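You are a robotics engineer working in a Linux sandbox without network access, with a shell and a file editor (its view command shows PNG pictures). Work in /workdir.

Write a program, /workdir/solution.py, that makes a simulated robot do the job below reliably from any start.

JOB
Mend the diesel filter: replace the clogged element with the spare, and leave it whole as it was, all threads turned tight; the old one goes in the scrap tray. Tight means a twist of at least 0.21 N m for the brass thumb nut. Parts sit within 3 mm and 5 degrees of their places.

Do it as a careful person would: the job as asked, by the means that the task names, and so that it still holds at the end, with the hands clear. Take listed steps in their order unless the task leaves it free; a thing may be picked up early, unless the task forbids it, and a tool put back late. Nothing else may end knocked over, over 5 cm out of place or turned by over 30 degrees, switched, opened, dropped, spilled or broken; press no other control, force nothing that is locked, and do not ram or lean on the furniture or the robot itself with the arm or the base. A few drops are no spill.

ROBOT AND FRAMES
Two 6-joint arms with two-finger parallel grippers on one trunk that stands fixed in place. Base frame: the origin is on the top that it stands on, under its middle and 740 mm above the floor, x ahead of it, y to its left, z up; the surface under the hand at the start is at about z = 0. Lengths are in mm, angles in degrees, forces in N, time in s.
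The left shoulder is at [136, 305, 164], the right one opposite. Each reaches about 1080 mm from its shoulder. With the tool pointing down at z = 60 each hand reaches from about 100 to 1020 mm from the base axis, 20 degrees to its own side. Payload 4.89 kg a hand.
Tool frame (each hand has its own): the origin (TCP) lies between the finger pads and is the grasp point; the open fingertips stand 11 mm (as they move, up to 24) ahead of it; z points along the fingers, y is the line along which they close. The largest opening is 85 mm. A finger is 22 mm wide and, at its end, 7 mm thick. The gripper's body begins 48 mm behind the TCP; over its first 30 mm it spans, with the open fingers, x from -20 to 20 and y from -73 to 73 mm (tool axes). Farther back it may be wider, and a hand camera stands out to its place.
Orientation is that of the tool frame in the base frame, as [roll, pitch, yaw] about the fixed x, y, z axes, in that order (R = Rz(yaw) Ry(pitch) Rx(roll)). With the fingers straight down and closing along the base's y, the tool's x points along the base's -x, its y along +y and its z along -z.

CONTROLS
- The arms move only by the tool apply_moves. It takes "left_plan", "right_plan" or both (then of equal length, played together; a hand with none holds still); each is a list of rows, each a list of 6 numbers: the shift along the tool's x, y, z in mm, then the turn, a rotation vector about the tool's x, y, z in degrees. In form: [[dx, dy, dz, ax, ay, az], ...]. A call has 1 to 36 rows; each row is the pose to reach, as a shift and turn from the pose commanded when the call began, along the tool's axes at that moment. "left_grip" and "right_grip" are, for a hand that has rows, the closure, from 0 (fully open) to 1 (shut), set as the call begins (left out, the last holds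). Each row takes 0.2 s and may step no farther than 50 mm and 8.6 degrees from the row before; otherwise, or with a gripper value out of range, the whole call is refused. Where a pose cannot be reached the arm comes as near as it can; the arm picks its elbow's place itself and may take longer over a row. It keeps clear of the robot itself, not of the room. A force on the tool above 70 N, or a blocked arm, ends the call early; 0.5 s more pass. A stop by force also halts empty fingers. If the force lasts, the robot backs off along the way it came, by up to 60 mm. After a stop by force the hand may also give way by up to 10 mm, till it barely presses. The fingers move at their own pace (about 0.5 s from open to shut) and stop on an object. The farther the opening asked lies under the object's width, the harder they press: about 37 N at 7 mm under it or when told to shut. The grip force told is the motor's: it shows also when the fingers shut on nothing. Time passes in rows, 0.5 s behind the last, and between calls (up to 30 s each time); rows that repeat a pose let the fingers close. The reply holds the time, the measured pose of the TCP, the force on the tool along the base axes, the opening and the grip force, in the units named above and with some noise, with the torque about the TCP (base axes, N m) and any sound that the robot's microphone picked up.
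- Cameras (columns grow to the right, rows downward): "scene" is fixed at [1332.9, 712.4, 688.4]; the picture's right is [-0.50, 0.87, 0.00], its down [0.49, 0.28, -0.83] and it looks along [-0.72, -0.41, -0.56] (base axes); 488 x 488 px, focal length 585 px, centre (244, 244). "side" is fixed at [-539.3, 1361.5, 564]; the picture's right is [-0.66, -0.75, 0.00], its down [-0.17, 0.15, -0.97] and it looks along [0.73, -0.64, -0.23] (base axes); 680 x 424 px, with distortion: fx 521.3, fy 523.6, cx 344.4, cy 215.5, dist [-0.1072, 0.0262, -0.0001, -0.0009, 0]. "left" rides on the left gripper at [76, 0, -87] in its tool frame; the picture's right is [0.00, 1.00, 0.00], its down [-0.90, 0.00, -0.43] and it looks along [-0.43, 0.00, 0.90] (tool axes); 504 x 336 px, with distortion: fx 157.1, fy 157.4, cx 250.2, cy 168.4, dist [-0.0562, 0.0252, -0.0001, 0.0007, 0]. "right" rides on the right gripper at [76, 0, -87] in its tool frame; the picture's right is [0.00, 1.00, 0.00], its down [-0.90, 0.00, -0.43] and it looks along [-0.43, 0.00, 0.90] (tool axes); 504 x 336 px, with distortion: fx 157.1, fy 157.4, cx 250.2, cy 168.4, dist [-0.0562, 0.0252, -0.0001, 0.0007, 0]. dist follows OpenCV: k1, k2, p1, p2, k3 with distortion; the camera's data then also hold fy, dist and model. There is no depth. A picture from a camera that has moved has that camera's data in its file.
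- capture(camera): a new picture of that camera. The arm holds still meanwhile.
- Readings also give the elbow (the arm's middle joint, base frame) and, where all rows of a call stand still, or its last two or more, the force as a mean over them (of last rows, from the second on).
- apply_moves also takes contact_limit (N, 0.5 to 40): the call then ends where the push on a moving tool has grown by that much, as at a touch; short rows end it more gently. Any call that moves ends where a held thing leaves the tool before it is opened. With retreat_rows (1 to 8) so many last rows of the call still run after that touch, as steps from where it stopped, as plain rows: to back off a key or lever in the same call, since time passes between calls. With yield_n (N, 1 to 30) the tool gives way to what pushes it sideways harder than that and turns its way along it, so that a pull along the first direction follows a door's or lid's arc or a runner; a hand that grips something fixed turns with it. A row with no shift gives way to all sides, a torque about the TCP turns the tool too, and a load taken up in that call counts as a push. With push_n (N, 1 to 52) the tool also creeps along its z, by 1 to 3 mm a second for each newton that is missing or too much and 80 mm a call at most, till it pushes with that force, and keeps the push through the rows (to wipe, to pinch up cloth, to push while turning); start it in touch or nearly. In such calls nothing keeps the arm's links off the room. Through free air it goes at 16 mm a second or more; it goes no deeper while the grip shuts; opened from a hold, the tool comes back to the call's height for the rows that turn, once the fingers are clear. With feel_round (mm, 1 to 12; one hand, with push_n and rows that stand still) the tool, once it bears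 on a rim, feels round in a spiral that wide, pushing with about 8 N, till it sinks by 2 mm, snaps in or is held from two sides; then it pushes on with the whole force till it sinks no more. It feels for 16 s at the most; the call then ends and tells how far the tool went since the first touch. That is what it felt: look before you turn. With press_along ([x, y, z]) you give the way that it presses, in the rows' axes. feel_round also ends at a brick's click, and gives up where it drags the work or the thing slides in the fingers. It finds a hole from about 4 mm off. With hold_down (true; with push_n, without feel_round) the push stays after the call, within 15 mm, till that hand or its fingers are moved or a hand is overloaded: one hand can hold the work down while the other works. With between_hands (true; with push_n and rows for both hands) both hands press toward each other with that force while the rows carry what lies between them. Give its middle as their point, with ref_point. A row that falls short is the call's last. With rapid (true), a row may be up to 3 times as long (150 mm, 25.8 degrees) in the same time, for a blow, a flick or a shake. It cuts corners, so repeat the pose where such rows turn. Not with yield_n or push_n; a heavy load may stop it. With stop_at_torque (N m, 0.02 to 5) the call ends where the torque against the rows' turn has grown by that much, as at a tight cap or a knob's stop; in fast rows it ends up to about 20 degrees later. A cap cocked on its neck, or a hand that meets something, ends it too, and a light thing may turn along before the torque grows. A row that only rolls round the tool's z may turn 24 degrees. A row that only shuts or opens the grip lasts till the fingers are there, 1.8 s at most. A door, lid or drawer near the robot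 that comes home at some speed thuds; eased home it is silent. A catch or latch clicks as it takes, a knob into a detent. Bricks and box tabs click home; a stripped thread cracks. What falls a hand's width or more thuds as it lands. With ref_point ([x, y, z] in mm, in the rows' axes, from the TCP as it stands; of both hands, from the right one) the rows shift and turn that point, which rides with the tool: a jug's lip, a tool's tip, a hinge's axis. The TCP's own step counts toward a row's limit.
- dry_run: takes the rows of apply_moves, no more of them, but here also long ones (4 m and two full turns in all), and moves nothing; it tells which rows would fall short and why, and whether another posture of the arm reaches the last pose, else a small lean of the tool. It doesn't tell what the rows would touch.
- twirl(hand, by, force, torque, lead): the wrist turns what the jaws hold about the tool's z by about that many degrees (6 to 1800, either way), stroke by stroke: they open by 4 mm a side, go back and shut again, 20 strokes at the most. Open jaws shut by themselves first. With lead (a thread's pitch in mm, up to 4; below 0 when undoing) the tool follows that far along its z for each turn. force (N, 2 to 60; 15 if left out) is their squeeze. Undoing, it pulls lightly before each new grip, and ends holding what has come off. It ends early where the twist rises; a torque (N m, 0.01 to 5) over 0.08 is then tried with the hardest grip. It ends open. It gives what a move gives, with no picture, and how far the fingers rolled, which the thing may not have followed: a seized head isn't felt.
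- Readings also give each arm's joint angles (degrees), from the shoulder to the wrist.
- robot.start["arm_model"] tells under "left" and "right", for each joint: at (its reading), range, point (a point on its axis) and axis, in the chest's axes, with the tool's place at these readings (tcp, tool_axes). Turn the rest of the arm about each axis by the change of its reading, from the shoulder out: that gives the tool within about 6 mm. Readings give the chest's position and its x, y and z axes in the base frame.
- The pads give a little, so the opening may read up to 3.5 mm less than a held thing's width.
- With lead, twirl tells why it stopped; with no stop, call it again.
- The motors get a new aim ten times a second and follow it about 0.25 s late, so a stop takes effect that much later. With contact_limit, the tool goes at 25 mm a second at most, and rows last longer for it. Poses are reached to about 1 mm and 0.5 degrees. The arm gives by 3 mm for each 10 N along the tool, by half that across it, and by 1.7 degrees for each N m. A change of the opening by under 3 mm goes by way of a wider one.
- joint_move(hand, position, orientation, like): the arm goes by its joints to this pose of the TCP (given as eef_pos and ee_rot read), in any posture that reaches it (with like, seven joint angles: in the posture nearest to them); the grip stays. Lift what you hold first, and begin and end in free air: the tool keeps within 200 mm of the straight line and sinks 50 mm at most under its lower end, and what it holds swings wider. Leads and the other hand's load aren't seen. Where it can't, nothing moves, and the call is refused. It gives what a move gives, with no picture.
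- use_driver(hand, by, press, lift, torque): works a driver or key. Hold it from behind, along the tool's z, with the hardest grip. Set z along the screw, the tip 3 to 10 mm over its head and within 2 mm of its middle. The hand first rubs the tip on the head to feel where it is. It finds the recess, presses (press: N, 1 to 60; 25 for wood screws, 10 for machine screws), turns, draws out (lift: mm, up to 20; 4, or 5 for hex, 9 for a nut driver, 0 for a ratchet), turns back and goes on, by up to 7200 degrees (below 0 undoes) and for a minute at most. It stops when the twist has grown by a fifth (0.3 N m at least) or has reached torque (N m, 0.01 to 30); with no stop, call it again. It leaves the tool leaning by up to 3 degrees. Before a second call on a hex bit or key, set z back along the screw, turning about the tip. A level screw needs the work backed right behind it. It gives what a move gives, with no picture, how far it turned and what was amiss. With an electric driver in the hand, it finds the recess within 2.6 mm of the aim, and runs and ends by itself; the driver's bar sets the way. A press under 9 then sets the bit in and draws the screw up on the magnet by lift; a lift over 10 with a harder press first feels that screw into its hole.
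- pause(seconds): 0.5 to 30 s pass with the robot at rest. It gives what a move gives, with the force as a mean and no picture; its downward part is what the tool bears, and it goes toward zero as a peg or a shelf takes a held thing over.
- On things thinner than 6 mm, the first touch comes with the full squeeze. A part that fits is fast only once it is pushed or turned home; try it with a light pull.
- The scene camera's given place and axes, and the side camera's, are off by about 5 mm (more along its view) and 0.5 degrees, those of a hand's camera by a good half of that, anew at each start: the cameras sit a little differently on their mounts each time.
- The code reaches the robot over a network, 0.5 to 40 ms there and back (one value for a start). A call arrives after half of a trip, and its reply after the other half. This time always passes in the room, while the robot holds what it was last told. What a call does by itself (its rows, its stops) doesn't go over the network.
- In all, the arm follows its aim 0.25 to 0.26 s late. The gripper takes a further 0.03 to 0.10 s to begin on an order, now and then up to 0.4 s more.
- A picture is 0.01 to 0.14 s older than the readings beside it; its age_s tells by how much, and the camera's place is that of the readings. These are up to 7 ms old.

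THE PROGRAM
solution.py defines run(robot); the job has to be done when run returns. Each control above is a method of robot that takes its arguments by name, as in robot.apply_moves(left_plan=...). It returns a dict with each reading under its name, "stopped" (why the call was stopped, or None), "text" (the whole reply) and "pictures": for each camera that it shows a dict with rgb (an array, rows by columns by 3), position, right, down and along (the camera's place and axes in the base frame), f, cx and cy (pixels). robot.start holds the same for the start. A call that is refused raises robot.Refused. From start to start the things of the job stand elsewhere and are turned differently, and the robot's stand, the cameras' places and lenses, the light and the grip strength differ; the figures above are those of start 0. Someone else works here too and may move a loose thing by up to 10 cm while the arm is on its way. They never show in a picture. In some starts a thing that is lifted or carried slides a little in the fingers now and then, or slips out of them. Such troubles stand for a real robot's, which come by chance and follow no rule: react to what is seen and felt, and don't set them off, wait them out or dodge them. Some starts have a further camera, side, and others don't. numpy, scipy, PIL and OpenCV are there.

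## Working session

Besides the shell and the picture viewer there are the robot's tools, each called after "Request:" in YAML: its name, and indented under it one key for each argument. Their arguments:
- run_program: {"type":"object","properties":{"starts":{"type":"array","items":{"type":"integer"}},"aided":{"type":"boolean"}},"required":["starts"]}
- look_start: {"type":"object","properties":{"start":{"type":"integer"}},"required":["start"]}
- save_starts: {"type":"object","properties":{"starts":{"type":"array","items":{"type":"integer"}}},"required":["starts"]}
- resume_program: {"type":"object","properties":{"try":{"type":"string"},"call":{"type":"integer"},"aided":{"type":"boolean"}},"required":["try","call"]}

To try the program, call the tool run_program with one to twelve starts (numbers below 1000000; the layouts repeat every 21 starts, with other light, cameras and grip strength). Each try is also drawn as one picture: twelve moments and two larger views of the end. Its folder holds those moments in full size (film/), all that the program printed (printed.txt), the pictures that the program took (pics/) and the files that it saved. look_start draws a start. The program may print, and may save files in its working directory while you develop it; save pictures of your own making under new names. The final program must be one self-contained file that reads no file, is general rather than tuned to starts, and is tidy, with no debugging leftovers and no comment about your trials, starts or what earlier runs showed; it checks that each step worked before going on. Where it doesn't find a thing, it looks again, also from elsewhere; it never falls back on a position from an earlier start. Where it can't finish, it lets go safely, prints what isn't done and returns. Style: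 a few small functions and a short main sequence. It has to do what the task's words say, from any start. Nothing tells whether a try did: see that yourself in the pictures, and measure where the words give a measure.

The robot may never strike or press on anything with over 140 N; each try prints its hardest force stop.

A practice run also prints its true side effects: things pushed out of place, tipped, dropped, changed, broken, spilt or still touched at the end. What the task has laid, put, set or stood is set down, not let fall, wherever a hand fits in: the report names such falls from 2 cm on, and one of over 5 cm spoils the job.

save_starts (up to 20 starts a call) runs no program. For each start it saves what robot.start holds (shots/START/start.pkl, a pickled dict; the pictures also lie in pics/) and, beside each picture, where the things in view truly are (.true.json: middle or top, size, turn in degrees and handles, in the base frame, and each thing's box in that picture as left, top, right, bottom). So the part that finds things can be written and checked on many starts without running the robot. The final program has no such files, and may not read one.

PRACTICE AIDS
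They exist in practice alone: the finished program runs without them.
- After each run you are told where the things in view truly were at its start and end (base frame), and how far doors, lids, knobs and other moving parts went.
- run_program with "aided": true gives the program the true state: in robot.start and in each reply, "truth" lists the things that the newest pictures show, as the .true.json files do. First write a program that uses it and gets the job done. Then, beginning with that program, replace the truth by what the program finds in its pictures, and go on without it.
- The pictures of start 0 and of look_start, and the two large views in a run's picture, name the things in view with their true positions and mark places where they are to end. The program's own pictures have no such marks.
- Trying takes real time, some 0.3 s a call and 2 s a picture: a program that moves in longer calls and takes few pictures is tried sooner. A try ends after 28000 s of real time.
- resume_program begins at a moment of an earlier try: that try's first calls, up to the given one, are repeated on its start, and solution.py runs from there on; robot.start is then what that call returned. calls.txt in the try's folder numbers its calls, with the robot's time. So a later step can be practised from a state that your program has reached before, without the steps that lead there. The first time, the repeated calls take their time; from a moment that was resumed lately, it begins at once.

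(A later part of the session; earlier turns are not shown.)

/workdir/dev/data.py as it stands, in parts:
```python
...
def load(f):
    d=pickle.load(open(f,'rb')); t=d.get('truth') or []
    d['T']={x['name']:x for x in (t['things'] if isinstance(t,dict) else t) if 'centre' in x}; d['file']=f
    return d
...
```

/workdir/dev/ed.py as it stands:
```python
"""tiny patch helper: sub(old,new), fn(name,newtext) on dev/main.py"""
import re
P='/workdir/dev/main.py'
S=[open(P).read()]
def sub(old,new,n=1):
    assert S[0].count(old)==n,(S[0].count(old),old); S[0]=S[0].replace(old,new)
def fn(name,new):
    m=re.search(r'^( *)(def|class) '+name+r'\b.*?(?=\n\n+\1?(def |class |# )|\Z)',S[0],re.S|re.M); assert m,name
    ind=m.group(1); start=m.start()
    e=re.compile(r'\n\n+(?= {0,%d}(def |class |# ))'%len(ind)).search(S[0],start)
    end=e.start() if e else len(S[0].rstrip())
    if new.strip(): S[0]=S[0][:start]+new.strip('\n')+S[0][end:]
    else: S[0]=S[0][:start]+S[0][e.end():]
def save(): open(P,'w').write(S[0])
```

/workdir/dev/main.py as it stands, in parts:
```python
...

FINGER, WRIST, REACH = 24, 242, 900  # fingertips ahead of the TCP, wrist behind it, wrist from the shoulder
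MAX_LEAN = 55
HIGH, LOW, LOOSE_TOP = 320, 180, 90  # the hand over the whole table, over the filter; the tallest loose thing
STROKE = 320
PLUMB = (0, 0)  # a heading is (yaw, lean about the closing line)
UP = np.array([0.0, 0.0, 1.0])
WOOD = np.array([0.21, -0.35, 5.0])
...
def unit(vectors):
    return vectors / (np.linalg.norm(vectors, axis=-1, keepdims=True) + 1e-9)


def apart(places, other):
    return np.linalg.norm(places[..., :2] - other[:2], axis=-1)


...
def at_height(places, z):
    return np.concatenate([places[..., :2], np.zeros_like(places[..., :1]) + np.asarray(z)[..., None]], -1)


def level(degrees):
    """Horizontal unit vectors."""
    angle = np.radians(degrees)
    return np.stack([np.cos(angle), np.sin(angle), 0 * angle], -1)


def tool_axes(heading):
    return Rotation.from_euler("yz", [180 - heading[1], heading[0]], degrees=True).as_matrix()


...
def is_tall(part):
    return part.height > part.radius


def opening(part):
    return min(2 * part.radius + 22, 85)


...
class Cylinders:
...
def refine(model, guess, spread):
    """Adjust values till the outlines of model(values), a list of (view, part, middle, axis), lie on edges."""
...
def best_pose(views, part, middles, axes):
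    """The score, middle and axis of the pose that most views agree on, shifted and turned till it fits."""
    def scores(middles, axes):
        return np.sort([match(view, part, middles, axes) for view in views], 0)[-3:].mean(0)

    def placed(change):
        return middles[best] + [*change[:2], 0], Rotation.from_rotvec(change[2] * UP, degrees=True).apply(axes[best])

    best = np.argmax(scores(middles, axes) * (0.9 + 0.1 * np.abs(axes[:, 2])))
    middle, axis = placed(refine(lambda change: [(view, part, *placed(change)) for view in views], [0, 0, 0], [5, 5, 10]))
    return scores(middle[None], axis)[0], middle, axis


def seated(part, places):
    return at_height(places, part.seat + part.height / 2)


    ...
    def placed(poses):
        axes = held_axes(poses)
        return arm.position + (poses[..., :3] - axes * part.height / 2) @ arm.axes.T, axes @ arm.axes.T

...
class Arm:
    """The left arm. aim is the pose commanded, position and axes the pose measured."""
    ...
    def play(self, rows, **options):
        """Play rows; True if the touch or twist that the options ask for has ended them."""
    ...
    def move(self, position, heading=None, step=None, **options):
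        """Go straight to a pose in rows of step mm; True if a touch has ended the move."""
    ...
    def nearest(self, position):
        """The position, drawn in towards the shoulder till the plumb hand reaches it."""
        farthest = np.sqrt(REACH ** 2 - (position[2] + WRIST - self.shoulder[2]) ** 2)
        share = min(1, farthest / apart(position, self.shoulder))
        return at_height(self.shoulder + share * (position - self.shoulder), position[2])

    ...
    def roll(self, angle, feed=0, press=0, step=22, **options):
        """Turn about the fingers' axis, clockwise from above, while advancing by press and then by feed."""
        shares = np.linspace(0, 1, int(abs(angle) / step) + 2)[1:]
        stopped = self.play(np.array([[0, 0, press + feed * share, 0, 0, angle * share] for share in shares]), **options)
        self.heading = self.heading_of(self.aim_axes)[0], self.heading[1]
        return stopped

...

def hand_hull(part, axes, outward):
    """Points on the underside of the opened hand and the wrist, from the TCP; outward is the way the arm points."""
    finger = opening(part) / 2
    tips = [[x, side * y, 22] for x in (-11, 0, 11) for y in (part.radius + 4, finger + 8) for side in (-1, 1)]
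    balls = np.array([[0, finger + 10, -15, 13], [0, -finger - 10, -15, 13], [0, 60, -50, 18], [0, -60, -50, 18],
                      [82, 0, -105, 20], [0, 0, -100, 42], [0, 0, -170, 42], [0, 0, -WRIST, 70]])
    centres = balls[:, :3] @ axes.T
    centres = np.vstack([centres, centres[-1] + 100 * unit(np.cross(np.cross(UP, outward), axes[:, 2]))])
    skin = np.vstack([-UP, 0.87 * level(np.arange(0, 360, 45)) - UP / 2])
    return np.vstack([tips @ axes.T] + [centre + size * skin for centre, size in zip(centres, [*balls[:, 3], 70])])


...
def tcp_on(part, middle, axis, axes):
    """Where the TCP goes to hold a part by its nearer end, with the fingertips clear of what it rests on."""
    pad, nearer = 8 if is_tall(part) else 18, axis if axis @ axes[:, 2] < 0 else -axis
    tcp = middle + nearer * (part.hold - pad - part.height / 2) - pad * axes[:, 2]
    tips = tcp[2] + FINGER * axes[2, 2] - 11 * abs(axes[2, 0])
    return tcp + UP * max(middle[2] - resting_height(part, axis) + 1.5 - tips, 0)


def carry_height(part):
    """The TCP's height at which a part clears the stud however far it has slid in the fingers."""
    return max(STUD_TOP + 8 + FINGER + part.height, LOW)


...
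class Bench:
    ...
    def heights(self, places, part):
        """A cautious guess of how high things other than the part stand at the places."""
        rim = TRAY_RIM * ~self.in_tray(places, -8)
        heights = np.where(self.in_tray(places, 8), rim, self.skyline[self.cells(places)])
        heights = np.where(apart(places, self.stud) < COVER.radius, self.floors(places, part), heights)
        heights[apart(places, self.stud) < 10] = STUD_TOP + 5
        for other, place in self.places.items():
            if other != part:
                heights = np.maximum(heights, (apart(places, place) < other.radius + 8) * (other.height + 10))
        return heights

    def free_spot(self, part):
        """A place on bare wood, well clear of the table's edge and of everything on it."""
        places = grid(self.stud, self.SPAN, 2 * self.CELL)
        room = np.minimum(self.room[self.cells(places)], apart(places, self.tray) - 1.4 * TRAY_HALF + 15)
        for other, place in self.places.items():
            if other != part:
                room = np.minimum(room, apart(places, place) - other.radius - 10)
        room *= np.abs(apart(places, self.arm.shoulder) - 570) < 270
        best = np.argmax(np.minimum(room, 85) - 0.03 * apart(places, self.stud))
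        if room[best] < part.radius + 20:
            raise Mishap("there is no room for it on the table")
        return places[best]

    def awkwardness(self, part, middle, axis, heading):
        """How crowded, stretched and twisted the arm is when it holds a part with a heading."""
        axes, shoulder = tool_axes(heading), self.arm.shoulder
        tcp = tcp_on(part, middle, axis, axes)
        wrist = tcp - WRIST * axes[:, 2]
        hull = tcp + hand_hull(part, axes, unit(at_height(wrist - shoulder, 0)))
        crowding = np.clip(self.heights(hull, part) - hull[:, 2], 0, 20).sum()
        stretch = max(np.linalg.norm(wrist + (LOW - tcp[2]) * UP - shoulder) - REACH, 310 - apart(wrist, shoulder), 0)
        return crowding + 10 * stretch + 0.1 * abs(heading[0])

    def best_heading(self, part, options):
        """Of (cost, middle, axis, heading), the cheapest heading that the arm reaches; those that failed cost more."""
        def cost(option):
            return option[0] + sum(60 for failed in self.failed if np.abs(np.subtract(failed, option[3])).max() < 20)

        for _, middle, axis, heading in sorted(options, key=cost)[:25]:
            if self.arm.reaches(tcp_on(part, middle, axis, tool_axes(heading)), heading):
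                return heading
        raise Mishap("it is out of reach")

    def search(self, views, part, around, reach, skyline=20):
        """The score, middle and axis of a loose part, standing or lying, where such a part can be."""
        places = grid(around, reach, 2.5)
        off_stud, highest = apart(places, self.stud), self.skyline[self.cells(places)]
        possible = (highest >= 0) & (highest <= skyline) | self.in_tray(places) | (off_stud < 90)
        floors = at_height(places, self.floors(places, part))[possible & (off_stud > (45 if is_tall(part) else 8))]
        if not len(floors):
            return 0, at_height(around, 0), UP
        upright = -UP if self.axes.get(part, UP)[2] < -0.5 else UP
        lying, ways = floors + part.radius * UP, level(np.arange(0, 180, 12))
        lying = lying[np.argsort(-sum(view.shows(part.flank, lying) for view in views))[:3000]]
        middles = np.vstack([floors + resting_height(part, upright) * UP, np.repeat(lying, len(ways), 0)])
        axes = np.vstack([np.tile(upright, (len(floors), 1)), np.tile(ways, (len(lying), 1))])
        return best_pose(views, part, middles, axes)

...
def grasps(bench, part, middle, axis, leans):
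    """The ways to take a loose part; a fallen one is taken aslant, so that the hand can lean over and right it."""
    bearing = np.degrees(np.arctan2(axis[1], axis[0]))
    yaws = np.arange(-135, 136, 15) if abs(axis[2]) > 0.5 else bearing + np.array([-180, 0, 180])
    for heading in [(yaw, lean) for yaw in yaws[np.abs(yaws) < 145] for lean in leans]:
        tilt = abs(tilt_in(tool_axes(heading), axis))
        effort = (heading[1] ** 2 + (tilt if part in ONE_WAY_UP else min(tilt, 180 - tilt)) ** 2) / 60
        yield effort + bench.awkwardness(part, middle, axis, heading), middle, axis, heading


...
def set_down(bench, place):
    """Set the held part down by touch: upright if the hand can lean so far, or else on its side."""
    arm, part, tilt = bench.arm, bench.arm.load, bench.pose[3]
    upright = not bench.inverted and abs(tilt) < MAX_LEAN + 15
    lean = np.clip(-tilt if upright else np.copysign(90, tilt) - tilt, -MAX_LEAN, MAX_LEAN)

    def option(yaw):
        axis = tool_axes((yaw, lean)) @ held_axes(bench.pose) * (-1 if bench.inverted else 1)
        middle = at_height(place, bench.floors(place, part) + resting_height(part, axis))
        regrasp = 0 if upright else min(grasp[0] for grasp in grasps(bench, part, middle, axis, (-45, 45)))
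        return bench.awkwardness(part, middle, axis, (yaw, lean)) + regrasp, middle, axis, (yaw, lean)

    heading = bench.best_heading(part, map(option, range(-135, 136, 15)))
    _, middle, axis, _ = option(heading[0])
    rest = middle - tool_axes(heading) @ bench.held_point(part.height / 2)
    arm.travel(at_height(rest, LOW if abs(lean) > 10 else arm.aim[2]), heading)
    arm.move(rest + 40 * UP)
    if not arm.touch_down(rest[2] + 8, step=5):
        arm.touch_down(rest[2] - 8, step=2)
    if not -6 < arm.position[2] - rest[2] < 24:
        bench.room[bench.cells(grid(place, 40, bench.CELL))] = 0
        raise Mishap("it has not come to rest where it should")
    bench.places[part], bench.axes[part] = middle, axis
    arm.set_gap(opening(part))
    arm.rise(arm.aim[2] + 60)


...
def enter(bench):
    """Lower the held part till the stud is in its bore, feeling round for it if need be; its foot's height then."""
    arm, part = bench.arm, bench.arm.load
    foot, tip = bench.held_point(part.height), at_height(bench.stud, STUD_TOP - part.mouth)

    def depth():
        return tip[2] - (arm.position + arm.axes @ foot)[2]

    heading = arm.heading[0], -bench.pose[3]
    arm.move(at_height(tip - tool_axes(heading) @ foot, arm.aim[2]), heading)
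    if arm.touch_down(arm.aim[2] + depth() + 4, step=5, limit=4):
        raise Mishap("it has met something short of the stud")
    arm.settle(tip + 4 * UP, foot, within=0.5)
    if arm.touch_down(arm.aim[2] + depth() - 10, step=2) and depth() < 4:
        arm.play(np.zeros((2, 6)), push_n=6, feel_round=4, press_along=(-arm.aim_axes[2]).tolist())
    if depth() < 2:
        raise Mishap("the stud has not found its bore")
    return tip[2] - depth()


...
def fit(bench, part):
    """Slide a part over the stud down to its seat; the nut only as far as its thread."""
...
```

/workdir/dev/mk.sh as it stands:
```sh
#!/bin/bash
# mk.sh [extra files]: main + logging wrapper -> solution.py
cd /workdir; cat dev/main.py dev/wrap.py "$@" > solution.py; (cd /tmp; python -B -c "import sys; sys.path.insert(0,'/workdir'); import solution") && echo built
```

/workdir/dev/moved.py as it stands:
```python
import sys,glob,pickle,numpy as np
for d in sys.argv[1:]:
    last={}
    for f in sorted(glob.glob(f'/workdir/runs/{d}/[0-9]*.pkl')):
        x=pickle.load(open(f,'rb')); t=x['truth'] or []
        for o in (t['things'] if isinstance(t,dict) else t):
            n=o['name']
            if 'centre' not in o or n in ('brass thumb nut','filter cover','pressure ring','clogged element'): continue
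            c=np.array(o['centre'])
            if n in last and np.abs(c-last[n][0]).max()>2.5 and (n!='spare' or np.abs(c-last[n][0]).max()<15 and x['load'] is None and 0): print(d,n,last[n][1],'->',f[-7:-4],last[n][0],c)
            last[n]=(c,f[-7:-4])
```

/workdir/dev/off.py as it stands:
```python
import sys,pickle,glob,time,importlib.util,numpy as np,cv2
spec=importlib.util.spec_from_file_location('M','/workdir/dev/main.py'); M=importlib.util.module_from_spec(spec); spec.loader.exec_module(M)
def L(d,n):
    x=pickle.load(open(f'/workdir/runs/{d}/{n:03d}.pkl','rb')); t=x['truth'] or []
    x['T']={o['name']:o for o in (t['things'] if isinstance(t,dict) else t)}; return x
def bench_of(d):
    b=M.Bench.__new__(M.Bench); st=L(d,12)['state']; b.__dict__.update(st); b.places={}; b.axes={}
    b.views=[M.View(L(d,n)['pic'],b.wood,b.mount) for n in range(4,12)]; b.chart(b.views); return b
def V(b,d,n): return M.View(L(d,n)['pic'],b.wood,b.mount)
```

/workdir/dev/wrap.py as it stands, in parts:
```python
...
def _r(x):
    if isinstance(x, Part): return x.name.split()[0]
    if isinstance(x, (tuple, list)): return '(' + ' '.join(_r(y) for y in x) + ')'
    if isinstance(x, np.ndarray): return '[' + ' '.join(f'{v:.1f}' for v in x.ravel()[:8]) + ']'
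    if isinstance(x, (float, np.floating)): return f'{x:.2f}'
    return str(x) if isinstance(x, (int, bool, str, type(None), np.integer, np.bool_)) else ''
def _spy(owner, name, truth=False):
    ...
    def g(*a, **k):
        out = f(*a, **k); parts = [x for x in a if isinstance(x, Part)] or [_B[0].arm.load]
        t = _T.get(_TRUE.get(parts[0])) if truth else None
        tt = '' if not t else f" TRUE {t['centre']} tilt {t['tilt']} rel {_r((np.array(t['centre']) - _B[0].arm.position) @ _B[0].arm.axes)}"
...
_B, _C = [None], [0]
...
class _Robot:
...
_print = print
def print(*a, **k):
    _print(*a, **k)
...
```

```bash
cd /workdir; cp dev/main.py dev/main_v3.py; cat > /tmp/p.py <<'EOF'
import sys; sys.path.insert(0,'/workdir/dev')
from ed import *
sub('''FINGER, WRIST, REACH = 24, 242, 900  # fingertips ahead of the TCP, wrist behind it, wrist from the shoulder
''','''FINGER, WRIST, REACH = 24, 242, 900  # fingertips ahead of the TCP, wrist behind it, wrist from the shoulder
WRIST_LINK, WRIST_ASIDE = 100, 133  # the wrist from the forearm's end, and from the arm's plane
FOLDED, STRETCHED = 260, 808  # the forearm's end from the shoulder
''')
fn('reaches','''
    def forearm_end(self, position, axes):
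        wrist = position - WRIST * axes[:, 2]
        x, y, _ = wrist - self.shoulder
        bearing = np.degrees(np.arctan2(y, x) + np.arcsin(min(WRIST_ASIDE / np.hypot(x, y), 1)))
        return wrist + WRIST_LINK * unit(np.cross(axes[:, 2], level(bearing - 90)))

    def strain(self, position, axes):
        """By how much the arm is folded or stretched too far at a pose."""
        span = np.linalg.norm(self.forearm_end(position, axes) - self.shoulder)
        return max(FOLDED - span, span - STRETCHED, 0)

    def reaches(self, position, heading, height):
        """True if the hand can come down to a pose from a height."""
        high = at_height(position, height)
        poses = np.array([[*self.nearest(high), heading[0], 0], [*high, *heading], [*position, *heading]])
        return "fall short" not in self.robot.dry_run(left_plan=self.rows(poses).tolist())["text"]
''')
fn('hand_hull','''
def hand_hull(arm, part, tcp, axes):
    """Points on the underside of the opened hand and the wrist."""
    finger = opening(part) / 2
    tips = [[x, side * y, 22] for x in (-11, 0, 11) for y in (part.radius + 4, finger + 8) for side in (-1, 1)]
    balls = np.array([[0, finger + 10, -15, 13], [0, -finger - 10, -15, 13], [0, 60, -50, 18], [0, -60, -50, 18],
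                      [82, 0, -105, 20], [0, 0, -100, 42], [0, 0, -170, 42], [0, 0, -WRIST, 70]])
    centres = [*(tcp + balls[:, :3] @ axes.T), arm.forearm_end(tcp, axes)]
    skin = np.vstack([-UP, 0.87 * level(np.arange(0, 360, 45)) - UP / 2])
    return np.vstack([tcp + tips @ axes.T] + [at + size * skin for at, size in zip(centres, [*balls[:, 3], 70])])
''')
fn('awkwardness','''
    def awkwardness(self, part, middle, axis, heading):
        """How crowded, strained and twisted the arm is when it holds a part with a heading."""
        axes = tool_axes(heading)
        tcp = tcp_on(part, middle, axis, axes)
        hull = hand_hull(self.arm, part, tcp, axes)
        crowding = np.clip(self.heights(hull, part) - hull[:, 2], 0, 20).sum()
        strain = max(self.arm.strain(position, axes) for position in (tcp, at_height(tcp, carry_height(part))))
        return crowding + 10 * strain + 0.1 * abs(heading[0])
''')
sub('''tool_axes(heading)), heading):
                return heading''','''tool_axes(heading)), heading, carry_height(part)):
                return heading''')
sub('''    heading = arm.heading[0], -bench.pose[3]
    arm.move(at_height(tip - tool''','''    middle, headings = seated(part, bench.stud), [(yaw, -bench.pose[3]) for yaw in YAWS]
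    heading = bench.best_heading(part, [(bench.awkwardness(part, middle, UP, h), middle, UP, h) for h in headings])
    arm.move(at_height(tip - tool''')
sub('''STROKE = 320
''','''STROKE = 320
YAWS = np.arange(-135, 136, 15)
''')
sub('yaws = np.arange(-135, 136, 15) if','yaws = YAWS if')
sub('map(option, range(-135, 136, 15))','map(option, YAWS)')
sub('room *= np.abs(apart(places, self.arm.shoulder) - 570) < 270','room *= np.abs(apart(places, self.arm.shoulder) - 590) < 250')
sub('''        stopped = self.play(np.array([[0, 0, press + feed * share, 0, 0, angle * share] for share in shares]), **options)
''','''        rows = np.array([[0, 0, press + feed * share, 0, 0, angle * share] for share in shares])
        stopped = self.play(rows, **options)
''')
sub('''    middle, axis = placed(refine(lambda change: [(view, part, *placed(change)) for view in views], [0, 0, 0], [5, 5, 10]))
''','''    change = refine(lambda change: [(view, part, *placed(change)) for view in views], np.zeros(3), [5, 5, 10])
    middle, axis = placed(change)
''')
sub('''        floors = at_height(places, self.floors(places, part))[possible & (off_stud > (45 if is_tall(part) else 8))]
''','''        for other, place in self.places.items():
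            possible &= (apart(places, place) > other.radius + 4) | (other == part)
        floors = at_height(places, self.floors(places, part))[possible & (off_stud > (45 if is_tall(part) else 8))]
''')
save()
EOF
python /tmp/p.py; awk 'length>120' dev/main.py
cat > dev/e6.py <<'EOF'

# experiment: let go of the load at random rows of free moves, to practise the recovery
import random
_P, _SKIP_SCREW = 0.035, True
_apply = _Robot.apply_moves
_rng, _drops, _since = [None], [0], [0]
def _apply2(s, **k):
    a = _B[0].arm
    if _rng[0] is None: _rng[0] = random.Random(hash(tuple(np.round(s.start['pictures']['scene']['position'], 1))) + _SALT)
    rows = np.array(k['left_plan']); free = a.load and set(k) <= {'left_plan', 'contact_limit'} and np.abs(rows).max() > 12
    if free and _drops[0] < 4 and a.position[2] > 35:
        for i in range(1, len(rows)):
            if _rng[0].random() < _P * (0.25 if 'contact_limit' in k else 1):
                _drops[0] += 1; r = _apply(s, **dict(k, left_plan=rows[:i].tolist()))
                if r['stopped']: return r
                step = rows[i] - rows[i - 1]
                _print(f"!!! t{_C[0]:.0f} DROP {a.load.name} at {_r(np.array(r['left_eef_pos']))} {_r(np.array(a.heading))}", file=_log)
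                _apply(s, left_plan=[step.tolist()], left_grip=1 - (a.gap + 12) / 85)
                r = _apply(s, left_plan=[[0] * 6] * 3, left_grip=1 - (2 * a.load.radius - 13) / 85)
                return dict(r, stopped='the held thing has left the tool')
    return _apply(s, **k)
_Robot.apply_moves = _apply2
_spy(None, 'feel_top')
if _SKIP_SCREW:
    def screw_down(bench, part): fit(bench, part)
_SALT = 1
EOF
dev/mk.sh dev/e6.py; grep -h -B1 '!!!' runs/017_start5/log.txt | cut -c1-250
cat > /tmp/t.py <<'EOF'
import sys; sys.path.insert(0,'/workdir/dev')
from off import *
b=bench_of('017_start1')
a=M.Arm.__new__(M.Arm); a.shoulder=np.array([60,420,164.]); b.arm=a
print(a.forearm_end(np.array([462.5,525.6,409.4]),M.tool_axes((0,0))))
for part in (M.RING,M.COVER,M.SPARE,M.NUT):
  for lean in (0,-30,30,-50,50):
    o=sorted((round(b.awkwardness(part,M.seated(part,b.stud),M.UP,(y,lean))),int(y)) for y in M.YAWS); print(part.name,lean,o[:3])
for xy in ((1025,330),(992,305),(954,388),(894,406),(842,442),(769,415)):
    o=sorted(M.grasps(b,M.SPARE,np.array([*xy,32.]),M.UP,range(-50,51,5)),key=lambda g:g[0]); print(xy,[(round(g[0]),g[3]) for g in o[:2]])
EOF
python /tmp/t.py
```

```text
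built
      c73 t113.8 n11 [305.8 -24.7 -0.0 -0.0 0.2 -0.0]  at [654.0 296.9 180.5] F[-0.6 -0.4 0.2] Tz 0.0 gap 18.1/0.1 stopped in row 8 (left hand): the held thing left the tool; the commanded p 
!!! t114 put_aside thumb nut: it slipped out of the fingers
--
      c153 t214.5 n15 [432.0 -48.1 -0.0 0.0 -0.1 -0.0]  at [489.9 280.8 180.1] F[1.4 -0.5 1.2] Tz 0.04 gap 21.1/0.2 stopped in row 14 (left hand): the held thing left the tool; the commanded  
!!! t214 put_aside pressure ring: it slipped out of the fingers
--
      c317 t434.8 n2 [-0.0 -0.0 -15.0 0.0 0.0 0.0]  at [527.1 280.3 42.9] F[-0.2 0.3 -0.2] Tz 0.01 gap 18.4/0.0  
!!! t435 screw_down thumb nut: it slipped out of the fingers
[378.95820851 470.6384766  651.4       ]
pressure ring 0 [(0, 0), (2, -15), (2, 15)]
pressure ring -30 [(38, 135), (46, 90), (50, 120)]
pressure ring 30 [(0, 0), (8, -15), (10, -30)]
pressure ring -50 [(32, 135), (37, 75), (38, 90)]
pressure ring 50 [(0, 0), (2, -15), (2, 15)]
cover 0 [(54, 0), (56, -15), (62, 15)]
cover -30 [(119, 135), (131, 60), (138, 120)]
cover 30 [(32, -15), (41, 0), (67, 15)]
cover -50 [(109, 135), (148, 120), (154, 90)]
cover 50 [(26, -15), (45, 15), (79, -30)]
spare element 0 [(120, 0), (141, 15), (151, -15)]
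spare element -30 [(259, 135), (265, 120), (291, 105)]
spare element 30 [(125, 0), (137, -15), (142, 15)]
spare element -50 [(233, 135), (279, 120), (306, 105)]
spare element 50 [(128, 0), (168, -30), (168, -15)]
thumb nut 0 [(0, 0), (2, -15), (2, 15)]
thumb nut -30 [(8, 60), (9, 75), (10, 90)]
thumb nut 30 [(0, 0), (2, -15), (2, 15)]
thumb nut -50 [(9, 75), (10, 90), (12, 105)]
thumb nut 50 [(0, 0), (2, -15), (2, 15)]
(1025, 330) [(31, (np.int64(-15), 30)), (31, (np.int64(15), 30))]
(992, 305) [(21, (np.int64(-15), 20)), (24, (np.int64(-30), 25))]
(954, 388) [(3, (np.int64(0), 10)), (5, (np.int64(-15), 10))]
(894, 406) [(0, (np.int64(0), 0)), (2, (np.int64(15), 0))]
(842, 442) [(0, (np.int64(0), 0)), (1, (np.int64(0), -5))]
(769, 415) [(0, (np.int64(0), 0)), (1, (np.int64(0), -5))]
```

Request:
run_program:
  starts: [21,22,23,24,25,26,27,28,29,30,31,32]
  aided: true

```text
start 21: the program ran to its end; ended at 489 s after 375 calls; force stops 0; side effects: none; picture: runs/018_start21/film.png
truly, at the start (base frame, mm): spare middle [940.0, 355.0, 32.0], turned 54.0 degrees; filter cover middle [830.0, 320.0, 76.0], turned -180.0 degrees; brass thumb nut middle [830.0, 320.0, 124.0], turned -180.0 degrees; scrap tray top [694.0, 372.0, 4.0], turned -7.0 degrees; model boat leaflet middle [469.0, -20.0, 133.0], turned -90.0 degrees; cabin roof middle [322.0, -20.0, 21.0], turned -90.0 degrees; roof rest middle [322.0, -20.0, 6.0], turned -90.0 degrees; model hull middle [205.0, -20.0, 26.0], turned -90.0 degrees; scrap tray middle [694.0, 372.0, 15.0], turned 173.0 degrees
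truly, at the end (base frame, mm): spare middle [831.0, 319.0, 67.0], turned 54.0 degrees; filter cover middle [830.0, 321.0, 76.0], turned 166.0 degrees; brass thumb nut middle [830.0, 320.0, 131.0], turned -113.0 degrees; clogged element middle [694.0, 372.0, 36.0], turned -180.0 degrees; scrap tray top [694.0, 372.0, 4.0], turned -7.0 degrees; diesel filter leaflet middle [831.0, 143.0, 133.0], turned 180.0 degrees; model boat leaflet middle [469.0, -20.0, 133.0], turned -90.0 degrees; scrap tray middle [694.0, 372.0, 15.0], turned 173.0 degrees; cabin roof middle [322.0, -20.0, 21.0], turned -90.0 degrees; model hull middle [205.0, -20.0, 26.0], turned -90.0 degrees
truly, parts that move: nutcracker lever turns from 0 (shut) to 76 (open) degrees: -0 at the start, -0 to -0 on the way, -0 at the end
put_aside thumb nut: it slipped out of the fingers
put_aside thumb nut: it slipped out of the fingers
put_aside thumb nut: it slipped out of the fingers
put_aside cover: it slipped out of the fingers

start 22: the program ran to its end; ended at 487 s after 380 calls; force stops 0; side effects: none; picture: runs/018_start22/film.png
truly, at the start (base frame, mm): spare middle [769.0, 415.0, 32.0], turned -41.0 degrees; filter cover middle [830.0, 320.0, 76.0], turned -180.0 degrees; brass thumb nut middle [830.0, 320.0, 124.0], turned -180.0 degrees; scrap tray top [639.0, 328.0, 4.0], turned -16.0 degrees; model boat leaflet middle [469.0, -20.0, 133.0], turned -90.0 degrees; blue cabin middle [290.0, 390.0, 17.0], turned -90.0 degrees; scrap tray middle [639.0, 328.0, 15.0], turned 164.0 degrees; cabin roof middle [322.0, -20.0, 21.0], turned -90.0 degrees; red cabin middle [290.0, 280.0, 21.0], turned -90.0 degrees
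truly, at the end (base frame, mm): spare middle [829.0, 321.0, 67.0], turned -110.0 degrees; filter cover middle [831.0, 320.0, 76.0], turned 164.0 degrees; brass thumb nut middle [830.0, 320.0, 131.0], turned 45.0 degrees; clogged element middle [644.0, 324.0, 36.0], turned 180.0 degrees; scrap tray top [639.0, 328.0, 4.0], turned -16.0 degrees; diesel filter leaflet middle [848.0, 134.0, 133.0], turned -180.0 degrees; model boat leaflet middle [469.0, -20.0, 133.0], turned -90.0 degrees; scrap tray middle [639.0, 328.0, 15.0], turned 164.0 degrees; cabin roof middle [322.0, -20.0, 21.0], turned -90.0 degrees
truly, parts that move: nutcracker lever turns from 0 (shut) to 76 (open) degrees: -0 at the start, -0 to -0 on the way, -0 at the end
put_aside thumb nut: it slipped out of the fingers
put_aside thumb nut: it slipped out of the fingers
put_aside thumb nut: it slipped out of the fingers
put_aside thumb nut: it slipped out of the fingers
fit spare element: the fingers have missed it
fit spare element: it slipped out of the fingers

start 23: the program ran to its end; ended at 499 s after 383 calls; force stops 0; side effects: none; picture: runs/018_start23/film.png
truly, at the start (base frame, mm): spare middle [827.0, 450.0, 32.0], turned -113.0 degrees; filter cover middle [830.0, 320.0, 76.0], turned -180.0 degrees; brass thumb nut middle [830.0, 320.0, 124.0], turned -180.0 degrees; scrap tray top [619.0, 379.0, 4.0], turned -28.0 degrees; model boat leaflet middle [469.0, -20.0, 133.0], turned -90.0 degrees; cabin roof middle [322.0, -20.0, 21.0], turned -90.0 degrees; roof rest middle [322.0, -20.0, 6.0], turned -90.0 degrees; model hull middle [205.0, -20.0, 26.0], turned -90.0 degrees; scrap tray middle [619.0, 379.0, 15.0], turned 152.0 degrees
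truly, at the end (base frame, mm): spare middle [830.0, 321.0, 67.0], turned -113.0 degrees; filter cover middle [830.0, 320.0, 76.0], turned 165.0 degrees; brass thumb nut middle [830.0, 320.0, 131.0], turned 77.0 degrees; clogged element middle [625.0, 377.0, 36.0], turned 180.0 degrees; scrap tray top [619.0, 379.0, 4.0], turned -28.0 degrees; diesel filter leaflet middle [860.0, 135.0, 133.0], turned -179.0 degrees; model boat leaflet middle [469.0, -20.0, 133.0], turned -90.0 degrees; cabin roof middle [322.0, -20.0, 21.0], turned -90.0 degrees; scrap tray middle [619.0, 379.0, 15.0], turned 152.0 degrees; model hull middle [205.0, -20.0, 26.0], turned -90.0 degrees
put_aside thumb nut: it slipped out of the fingers
put_aside thumb nut: it slipped out of the fingers
put_aside thumb nut: it slipped out of the fingers
put_aside thumb nut: it slipped out of the fingers
put_aside thumb nut: it slipped out of the fingers

start 24: the program ran to its end; ended at 452 s after 338 calls; force stops 0; side effects: none; picture: runs/018_start24/film.png
truly, at the start (base frame, mm): spare middle [947.0, 318.0, 32.0], turned 99.0 degrees; filter cover middle [830.0, 320.0, 76.0], turned -180.0 degrees; brass thumb nut middle [830.0, 320.0, 124.0], turned -180.0 degrees; scrap tray top [626.0, 345.0, 4.0], turned -5.0 degrees; model boat leaflet middle [469.0, -20.0, 133.0], turned -90.0 degrees; cabin roof middle [322.0, -20.0, 21.0], turned -90.0 degrees; roof rest middle [322.0, -20.0, 6.0], turned -90.0 degrees; model hull middle [205.0, -20.0, 26.0], turned -90.0 degrees; red cabin middle [290.0, 280.0, 21.0], turned -90.0 degrees
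truly, at the end (base frame, mm): spare middle [829.0, 320.0, 67.0], turned 114.0 degrees; filter cover middle [830.0, 320.0, 76.0], turned 136.0 degrees; brass thumb nut middle [830.0, 320.0, 131.0], turned 165.0 degrees; clogged element middle [631.0, 345.0, 36.0], turned -174.0 degrees; scrap tray top [626.0, 345.0, 4.0], turned -5.0 degrees; model boat leaflet middle [469.0, -20.0, 133.0], turned -90.0 degrees; diesel filter leaflet middle [844.0, 132.0, 133.0], turned -180.0 degrees; cabin roof middle [322.0, -20.0, 21.0], turned -90.0 degrees; model hull middle [205.0, -20.0, 26.0], turned -90.0 degrees; scrap tray middle [626.0, 345.0, 15.0], turned 175.0 degrees; red cabin middle [290.0, 280.0, 21.0], turned -90.0 degrees
truly, parts that move: nutcracker lever turns from 0 (shut) to 76 (open) degrees: -0 at the start, -0 to -0 on the way, -0 at the end
put_aside thumb nut: it slipped out of the fingers
put_aside thumb nut: it slipped out of the fingers
put_aside thumb nut: it slipped out of the fingers
put_aside thumb nut: it slipped out of the fingers
put_aside cover: it slipped out of the fingers

start 25: the program ran to its end; ended at 278 s after 219 calls; force stops 0; side effects: none; picture: runs/018_start25/film.png
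truly, at the start (base frame, mm): spare middle [947.0, 404.0, 32.0], turned 32.0 degrees; filter cover middle [830.0, 320.0, 76.0], turned -180.0 degrees; brass thumb nut middle [830.0, 320.0, 124.0], turned -180.0 degrees; scrap tray top [661.0, 384.0, 4.0], turned -34.0 degrees; model boat leaflet middle [469.0, -20.0, 133.0], turned -90.0 degrees; blue cabin middle [290.0, 390.0, 17.0], turned -90.0 degrees; cabin roof middle [322.0, -20.0, 21.0], turned -90.0 degrees; red cabin middle [290.0, 280.0, 21.0], turned -90.0 degrees
truly, at the end (base frame, mm): spare middle [947.0, 404.0, 32.0], turned 32.0 degrees; filter cover middle [831.0, 321.0, 76.0], turned -180.0 degrees; brass thumb nut middle [532.0, 273.0, 8.0], turned 149.0 degrees; scrap tray top [661.0, 384.0, 4.0], turned -34.0 degrees; model boat leaflet middle [469.0, -20.0, 133.0], turned -90.0 degrees; scrap tray middle [661.0, 384.0, 15.0], turned 146.0 degrees; diesel filter leaflet middle [851.0, 145.0, 133.0], turned 179.0 degrees; red cabin middle [290.0, 280.0, 21.0], turned -90.0 degrees; cabin roof middle [322.0, -20.0, 21.0], turned -90.0 degrees; blue cabin middle [290.0, 390.0, 17.0], turned -90.0 degrees
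put_aside thumb nut: it slipped out of the fingers
put_aside thumb nut: it slipped out of the fingers
put_aside thumb nut: it slipped out of the fingers
put_aside thumb nut: something is in the hand's way
put_aside thumb nut: the fingers have met something on the way down
put_aside thumb nut: it slipped out of the fingers
Not done: put aside thumb nut
Not done: put aside cover
Not done: put aside pressure ring
Not done: scrap clogged element
Not done: fit spare element
Not done: fit pressure ring
Not done: fit cover
Not done: screw down thumb nut

start 26: the program ran to its end; ended at 479 s after 389 calls; force stops 0; side effects: none; picture: runs/018_start26/film.png
truly, at the start (base frame, mm): spare middle [992.0, 305.0, 32.0], turned 166.0 degrees; filter cover middle [830.0, 320.0, 76.0], turned -180.0 degrees; brass thumb nut middle [830.0, 320.0, 124.0], turned -180.0 degrees; scrap tray top [633.0, 409.0, 4.0], turned -6.0 degrees; model boat leaflet middle [469.0, -20.0, 133.0], turned -90.0 degrees; scrap tray middle [633.0, 409.0, 15.0], turned 174.0 degrees; cabin roof middle [322.0, -20.0, 21.0], turned -90.0 degrees; roof rest middle [322.0, -20.0, 6.0], turned -90.0 degrees; blue cabin middle [290.0, 390.0, 17.0], turned -90.0 degrees
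truly, at the end (base frame, mm): spare middle [829.0, 321.0, 67.0], turned -179.0 degrees; filter cover middle [830.0, 321.0, 76.0], turned 168.0 degrees; brass thumb nut middle [830.0, 320.0, 131.0], turned -135.0 degrees; clogged element middle [637.0, 409.0, 36.0], turned 180.0 degrees; scrap tray top [633.0, 409.0, 4.0], turned -6.0 degrees; diesel filter leaflet middle [830.0, 143.0, 133.0], turned -180.0 degrees; model boat leaflet middle [469.0, -20.0, 133.0], turned -90.0 degrees; scrap tray middle [633.0, 409.0, 15.0], turned 174.0 degrees; cabin roof middle [322.0, -20.0, 21.0], turned -90.0 degrees; roof rest middle [322.0, -20.0, 6.0], turned -90.0 degrees
truly, parts that move: nutcracker lever turns from 0 (shut) to 76 (open) degrees: -0 at the start, -0 to -0 on the way, -0 at the end
put_aside thumb nut: it slipped out of the fingers
put_aside thumb nut: it slipped out of the fingers
put_aside cover: it slipped out of the fingers
put_aside cover: it slipped out of the fingers

start 27: the program ran to its end; ended at 462 s after 360 calls; force stops 0; side effects: none; picture: runs/018_start27/film.png
truly, at the start (base frame, mm): spare middle [883.0, 428.0, 32.0], turned -113.0 degrees; filter cover middle [830.0, 320.0, 76.0], turned -180.0 degrees; brass thumb nut middle [830.0, 320.0, 124.0], turned -180.0 degrees; scrap tray top [653.0, 380.0, 4.0], turned -12.0 degrees; model boat leaflet middle [469.0, -20.0, 133.0], turned -90.0 degrees; fuse box leaflet middle [820.0, -81.0, 133.0], turned 0.0 degrees; large orange fuse middle [624.0, -265.0, 23.0], turned -90.0 degrees; cabin roof middle [322.0, -20.0, 21.0], turned -90.0 degrees; blue cabin middle [290.0, 390.0, 17.0], turned -90.0 degrees; roof rest middle [322.0, -20.0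, 6.0], turned -90.0 degrees; diesel filter leaflet middle [841.0, 140.0, 133.0], turned 178.0 degrees; large blue fuse middle [624.0, -305.0, 23.0], turned -90.0 degrees; red cabin middle [290.0, 280.0, 21.0], turned -90.0 degrees; scrap tray middle [653.0, 380.0, 15.0], turned 168.0 degrees
truly, at the end (base frame, mm): spare middle [830.0, 321.0, 67.0], turned -105.0 degrees; filter cover middle [830.0, 320.0, 76.0], turned 161.0 degrees; brass thumb nut middle [830.0, 320.0, 131.0], turned 166.0 degrees; clogged element middle [652.0, 379.0, 36.0], turned 180.0 degrees; scrap tray top [653.0, 380.0, 4.0], turned -12.0 degrees; model boat leaflet middle [469.0, -20.0, 133.0], turned -90.0 degrees; diesel filter leaflet middle [841.0, 140.0, 133.0], turned 178.0 degrees; fuse box leaflet middle [820.0, -81.0, 133.0], turned 0.0 degrees; scrap tray middle [653.0, 380.0, 15.0], turned 168.0 degrees; large orange fuse middle [624.0, -265.0, 23.0], turned -90.0 degrees; cabin roof middle [322.0, -20.0, 21.0], turned -90.0 degrees; roof rest middle [322.0, -20.0, 6.0], turned -90.0 degrees; large blue fuse middle [624.0, -305.0, 23.0], turned -90.0 degrees
truly, parts that move: nutcracker lever turns from 0 (shut) to 76 (open) degrees: -0 at the start, -0 to -0 on the way, -0 at the end
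put_aside thumb nut: it slipped out of the fingers
put_aside thumb nut: it slipped out of the fingers
put_aside thumb nut: it slipped out of the fingers
put_aside thumb nut: it slipped out of the fingers
fit spare element: it slipped out of the fingers

start 28: the program ran to its end; ended at 445 s after 351 calls; force stops 0; side effects: none; picture: runs/018_start28/film.png
truly, at the start (base frame, mm): spare middle [951.0, 391.0, 32.0], turned -131.0 degrees; filter cover middle [830.0, 320.0, 76.0], turned -180.0 degrees; brass thumb nut middle [830.0, 320.0, 124.0], turned -180.0 degrees; scrap tray top [634.0, 333.0, 4.0], turned 2.0 degrees; model boat leaflet middle [469.0, -20.0, 133.0], turned -90.0 degrees; cabin roof middle [322.0, -20.0, 21.0], turned -90.0 degrees; model hull middle [205.0, -20.0, 26.0], turned -90.0 degrees; blue cabin middle [290.0, 390.0, 17.0], turned -90.0 degrees
truly, at the end (base frame, mm): spare middle [829.0, 319.0, 67.0], turned -132.0 degrees; filter cover middle [829.0, 320.0, 76.0], turned 170.0 degrees; brass thumb nut middle [830.0, 320.0, 131.0], turned 38.0 degrees; clogged element middle [640.0, 332.0, 36.0], turned 180.0 degrees; scrap tray top [634.0, 333.0, 4.0], turned 2.0 degrees; diesel filter leaflet middle [840.0, 131.0, 133.0], turned 180.0 degrees; model boat leaflet middle [469.0, -20.0, 133.0], turned -90.0 degrees; scrap tray middle [634.0, 333.0, 15.0], turned -178.0 degrees; cabin roof middle [322.0, -20.0, 21.0], turned -90.0 degrees; model hull middle [205.0, -20.0, 26.0], turned -90.0 degrees
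truly, parts that move: nutcracker lever turns from 0 (shut) to 76 (open) degrees: -0 at the start, -0 to -0 on the way, -0 at the end
put_aside thumb nut: it slipped out of the fingers
put_aside thumb nut: it slipped out of the fingers
put_aside thumb nut: it slipped out of the fingers
put_aside thumb nut: it slipped out of the fingers

start 29: the program ran to its end; ended at 504 s after 393 calls; force stops 0; side effects: none; picture: runs/018_start29/film.png
truly, at the start (base frame, mm): spare middle [1022.0, 339.0, 32.0], turned -104.0 degrees; filter cover middle [830.0, 320.0, 76.0], turned -180.0 degrees; brass thumb nut middle [830.0, 320.0, 124.0], turned -180.0 degrees; scrap tray top [624.0, 331.0, 4.0], turned -8.0 degrees; model boat leaflet middle [469.0, -20.0, 133.0], turned -90.0 degrees; fuse box leaflet middle [820.0, -81.0, 133.0], turned 0.0 degrees; large orange fuse middle [624.0, -265.0, 23.0], turned -90.0 degrees; cabin roof middle [322.0, -20.0, 21.0], turned -90.0 degrees; large blue fuse middle [624.0, -305.0, 23.0], turned -90.0 degrees; roof rest middle [322.0, -20.0, 6.0], turned -90.0 degrees; black relay middle [570.0, -320.0, 26.0], turned 0.0 degrees; diesel filter leaflet middle [847.0, 134.0, 133.0], turned -179.0 degrees
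truly, at the end (base frame, mm): spare middle [830.0, 321.0, 67.0], turned -104.0 degrees; filter cover middle [829.0, 320.0, 76.0], turned 163.0 degrees; brass thumb nut middle [830.0, 320.0, 131.0], turned 76.0 degrees; clogged element middle [626.0, 331.0, 36.0], turned 180.0 degrees; scrap tray top [624.0, 331.0, 4.0], turned -8.0 degrees; model boat leaflet middle [469.0, -20.0, 133.0], turned -90.0 degrees; diesel filter leaflet middle [847.0, 134.0, 133.0], turned -179.0 degrees; scrap tray middle [624.0, 331.0, 15.0], turned 172.0 degrees; fuse box leaflet middle [820.0, -81.0, 133.0], turned 0.0 degrees; large orange fuse middle [624.0, -265.0, 23.0], turned -90.0 degrees; cabin roof middle [322.0, -20.0, 21.0], turned -90.0 degrees; large blue fuse middle [624.0, -305.0, 23.0], turned -90.0 degrees; roof rest middle [322.0, -20.0, 6.0], turned -90.0 degrees; black relay middle [570.0, -320.0, 26.0], turned 0.0 degrees
truly, parts that move: nutcracker lever turns from 0 (shut) to 76 (open) degrees: -0 at the start, -0 to -0 on the way, -0 at the end
put_aside thumb nut: it slipped out of the fingers
put_aside thumb nut: it slipped out of the fingers
put_aside thumb nut: it slipped out of the fingers
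put_aside thumb nut: it slipped out of the fingers
put_aside cover: it slipped out of the fingers

start 30: the program ran to its end; ended at 479 s after 382 calls; force stops 0; side effects: none; picture: runs/018_start30/film.png
truly, at the start (base frame, mm): spare middle [954.0, 388.0, 32.0], turned 12.0 degrees; filter cover middle [830.0, 320.0, 76.0], turned -180.0 degrees; brass thumb nut middle [830.0, 320.0, 124.0], turned -180.0 degrees; scrap tray top [653.0, 360.0, 4.0], turned 10.0 degrees; model boat leaflet middle [469.0, -20.0, 133.0], turned -90.0 degrees; fuse box leaflet middle [820.0, -81.0, 133.0], turned 0.0 degrees; large orange fuse middle [624.0, -265.0, 23.0], turned -90.0 degrees; cabin roof middle [322.0, -20.0, 21.0], turned -90.0 degrees; roof rest middle [322.0, -20.0, 6.0], turned -90.0 degrees; large blue fuse middle [624.0, -305.0, 23.0], turned -90.0 degrees; black relay middle [570.0, -320.0, 26.0], turned 0.0 degrees; blue cabin middle [290.0, 390.0, 17.0], turned -90.0 degrees; diesel filter leaflet middle [856.0, 144.0, 133.0], turned -179.0 degrees
truly, at the end (base frame, mm): spare middle [831.0, 320.0, 67.0], turned 12.0 degrees; filter cover middle [831.0, 321.0, 76.0], turned 134.0 degrees; brass thumb nut middle [830.0, 320.0, 131.0], turned 90.0 degrees; clogged element middle [655.0, 359.0, 36.0], turned 180.0 degrees; scrap tray top [653.0, 360.0, 4.0], turned 10.0 degrees; model boat leaflet middle [483.0, -15.0, 133.0], turned -94.0 degrees; diesel filter leaflet middle [856.0, 144.0, 133.0], turned -179.0 degrees; scrap tray middle [653.0, 360.0, 15.0], turned -170.0 degrees; fuse box leaflet middle [820.0, -81.0, 133.0], turned 0.0 degrees; large orange fuse middle [624.0, -265.0, 23.0], turned -90.0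 degrees; cabin roof middle [322.0, -20.0, 21.0], turned -90.0 degrees; roof rest middle [322.0, -20.0, 6.0], turned -90.0 degrees; large blue fuse middle [624.0, -305.0, 23.0], turned -90.0 degrees; black relay middle [570.0, -320.0, 26.0], turned 0.0 degrees
truly, parts that move: nutcracker lever turns from 0 (shut) to 76 (open) degrees: -0 at the start, -0 to -0 on the way, -0 at the end
put_aside thumb nut: it slipped out of the fingers
put_aside thumb nut: it slipped out of the fingers
put_aside thumb nut: it slipped out of the fingers
put_aside cover: it slipped out of the fingers

start 31: the program ran to its end; ended at 463 s after 361 calls; force stops 0; side effects: none; picture: runs/018_start31/film.png
truly, at the start (base frame, mm): spare middle [1024.0, 336.0, 32.0], turned -31.0 degrees; filter cover middle [830.0, 320.0, 76.0], turned -180.0 degrees; brass thumb nut middle [830.0, 320.0, 124.0], turned -180.0 degrees; scrap tray top [615.0, 350.0, 4.0], turned 17.0 degrees; model boat leaflet middle [469.0, -20.0, 133.0], turned -90.0 degrees; scrap tray middle [615.0, 350.0, 15.0], turned -163.0 degrees; fuse box leaflet middle [820.0, -81.0, 133.0], turned 0.0 degrees; blue cabin middle [290.0, 390.0, 17.0], turned -90.0 degrees; large orange fuse middle [624.0, -265.0, 23.0], turned -90.0 degrees; cabin roof middle [322.0, -20.0, 21.0], turned -90.0 degrees; large blue fuse middle [624.0, -305.0, 23.0], turned -90.0 degrees; red cabin middle [290.0, 280.0, 21.0], turned -90.0 degrees; black relay middle [570.0, -320.0, 26.0], turned 0.0 degrees; roof rest middle [322.0, -20.0, 6.0], turned -90.0 degrees; diesel filter leaflet middle [814.0, 139.0, 133.0], turned 178.0 degrees
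truly, at the end (base frame, mm): spare middle [829.0, 320.0, 67.0], turned -31.0 degrees; filter cover middle [830.0, 320.0, 76.0], turned 105.0 degrees; brass thumb nut middle [830.0, 320.0, 131.0], turned 137.0 degrees; clogged element middle [620.0, 353.0, 36.0], turned 179.0 degrees; scrap tray top [615.0, 350.0, 4.0], turned 17.0 degrees; model boat leaflet middle [469.0, -20.0, 133.0], turned -90.0 degrees; diesel filter leaflet middle [814.0, 139.0, 133.0], turned 178.0 degrees; fuse box leaflet middle [820.0, -81.0, 133.0], turned 0.0 degrees; scrap tray middle [615.0, 350.0, 15.0], turned -163.0 degrees; large orange fuse middle [624.0, -265.0, 23.0], turned -90.0 degrees; cabin roof middle [322.0, -20.0, 21.0], turned -90.0 degrees; large blue fuse middle [624.0, -305.0, 23.0], turned -90.0 degrees; black relay middle [570.0, -320.0, 26.0], turned 0.0 degrees; roof rest middle [322.0, -20.0, 6.0], turned -90.0 degrees
truly, parts that move: nutcracker lever turns from 0 (shut) to 76 (open) degrees: -0 at the start, -0 to -0 on the way, -0 at the end
put_aside thumb nut: it slipped out of the fingers
put_aside thumb nut: it slipped out of the fingers
put_aside thumb nut: it slipped out of the fingers
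put_aside pressure ring: it slipped out of the fingers

start 32: the program ran to its end; ended at 606 s after 498 calls; force stops 0; side effects: none; picture: runs/018_start32/film.png
truly, at the start (base frame, mm): spare middle [969.0, 344.0, 32.0], turned -80.0 degrees; filter cover middle [830.0, 320.0, 76.0], turned -180.0 degrees; brass thumb nut middle [830.0, 320.0, 124.0], turned -180.0 degrees; scrap tray top [642.0, 354.0, 4.0], turned -10.0 degrees; model boat leaflet middle [469.0, -20.0, 133.0], turned -90.0 degrees; fuse box leaflet middle [820.0, -81.0, 133.0], turned 0.0 degrees; large orange fuse middle [624.0, -265.0, 23.0], turned -90.0 degrees; large blue fuse middle [624.0, -305.0, 23.0], turned -90.0 degrees; cabin roof middle [322.0, -20.0, 21.0], turned -90.0 degrees; black relay middle [570.0, -320.0, 26.0], turned 0.0 degrees; roof rest middle [322.0, -20.0, 6.0], turned -90.0 degrees; diesel filter leaflet middle [814.0, 134.0, 133.0], turned 179.0 degrees; scrap tray middle [642.0, 354.0, 15.0], turned 170.0 degrees; fuse stand middle [598.0, -365.0, 9.0], turned 0.0 degrees; blue cabin middle [290.0, 390.0, 17.0], turned -90.0 degrees
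truly, at the end (base frame, mm): spare middle [830.0, 320.0, 67.0], turned -65.0 degrees; filter cover middle [830.0, 320.0, 76.0], turned 175.0 degrees; brass thumb nut middle [830.0, 320.0, 131.0], turned 105.0 degrees; clogged element middle [649.0, 350.0, 36.0], turned -180.0 degrees; scrap tray top [642.0, 354.0, 4.0], turned -10.0 degrees; model boat leaflet middle [469.0, -20.0, 133.0], turned -90.0 degrees; diesel filter leaflet middle [814.0, 134.0, 133.0], turned 179.0 degrees; fuse box leaflet middle [820.0, -81.0, 133.0], turned 0.0 degrees; scrap tray middle [642.0, 354.0, 15.0], turned 170.0 degrees; large orange fuse middle [624.0, -265.0, 23.0], turned -90.0 degrees; large blue fuse middle [624.0, -305.0, 23.0], turned -90.0 degrees; cabin roof middle [322.0, -20.0, 21.0], turned -90.0 degrees; black relay middle [570.0, -320.0, 26.0], turned 0.0 degrees; roof rest middle [322.0, -20.0, 6.0], turned -90.0 degrees; fuse stand middle [598.0, -365.0, 9.0], turned 0.0 degrees
truly, parts that move: nutcracker lever turns from 0 (shut) to 76 (open) degrees: -0 at the start, -0 to -0 on the way, -0 at the end
put_aside thumb nut: it slipped out of the fingers
put_aside thumb nut: it slipped out of the fingers
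put_aside thumb nut: it slipped out of the fingers
put_aside thumb nut: it slipped out of the fingers
put_aside thumb nut: it slipped out of the fingers
put_aside pressure ring: it slipped out of the fingers
put_aside pressure ring: it slipped out of the fingers
put_aside pressure ring: it slipped out of the fingers
```

```bash
cd /workdir; for s in 21 22 23 24 25 26 27 28 29 30 31 32; do echo "== $s"; grep -A3 DROP runs/018_start$s/log.txt | grep DROP | grep -v 'nut at \[8[23].\.. 3[12].\.. 1[45]' | cut -c5-; done; python dev/moved.py $(cd runs; ls -d 018_*)
```

```text
== 21
t217 DROP cover at [673.0 369.0 242.0] [0.0 -0.1]
== 22
== 23
== 24
== 25
t146 DROP thumb nut at [742.8 307.7 180.0] [2.9 -0.1]
t269 DROP thumb nut at [559.8 284.4 47.7] [15.0 -55.0]
== 26
t187 DROP cover at [496.9 371.4 241.9] [0.0 0.1]
t214 DROP cover at [485.7 372.8 136.3] [-30.0 0.0]
== 27
t335 DROP spare element at [830.1 320.3 186.5] [0.0 0.1]
== 28
== 29
== 30
t156 DROP thumb nut at [516.7 273.5 93.6] [0.0 -0.1]
t239 DROP cover at [829.5 320.9 221.5] [0.0 0.0]
== 31
t226 DROP pressure ring at [837.4 375.8 180.5] [0.0 0.1]
== 32
018_start30 model boat leaflet 019 -> 020 [469. -20. 133.] [482. -14. 133.]
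```

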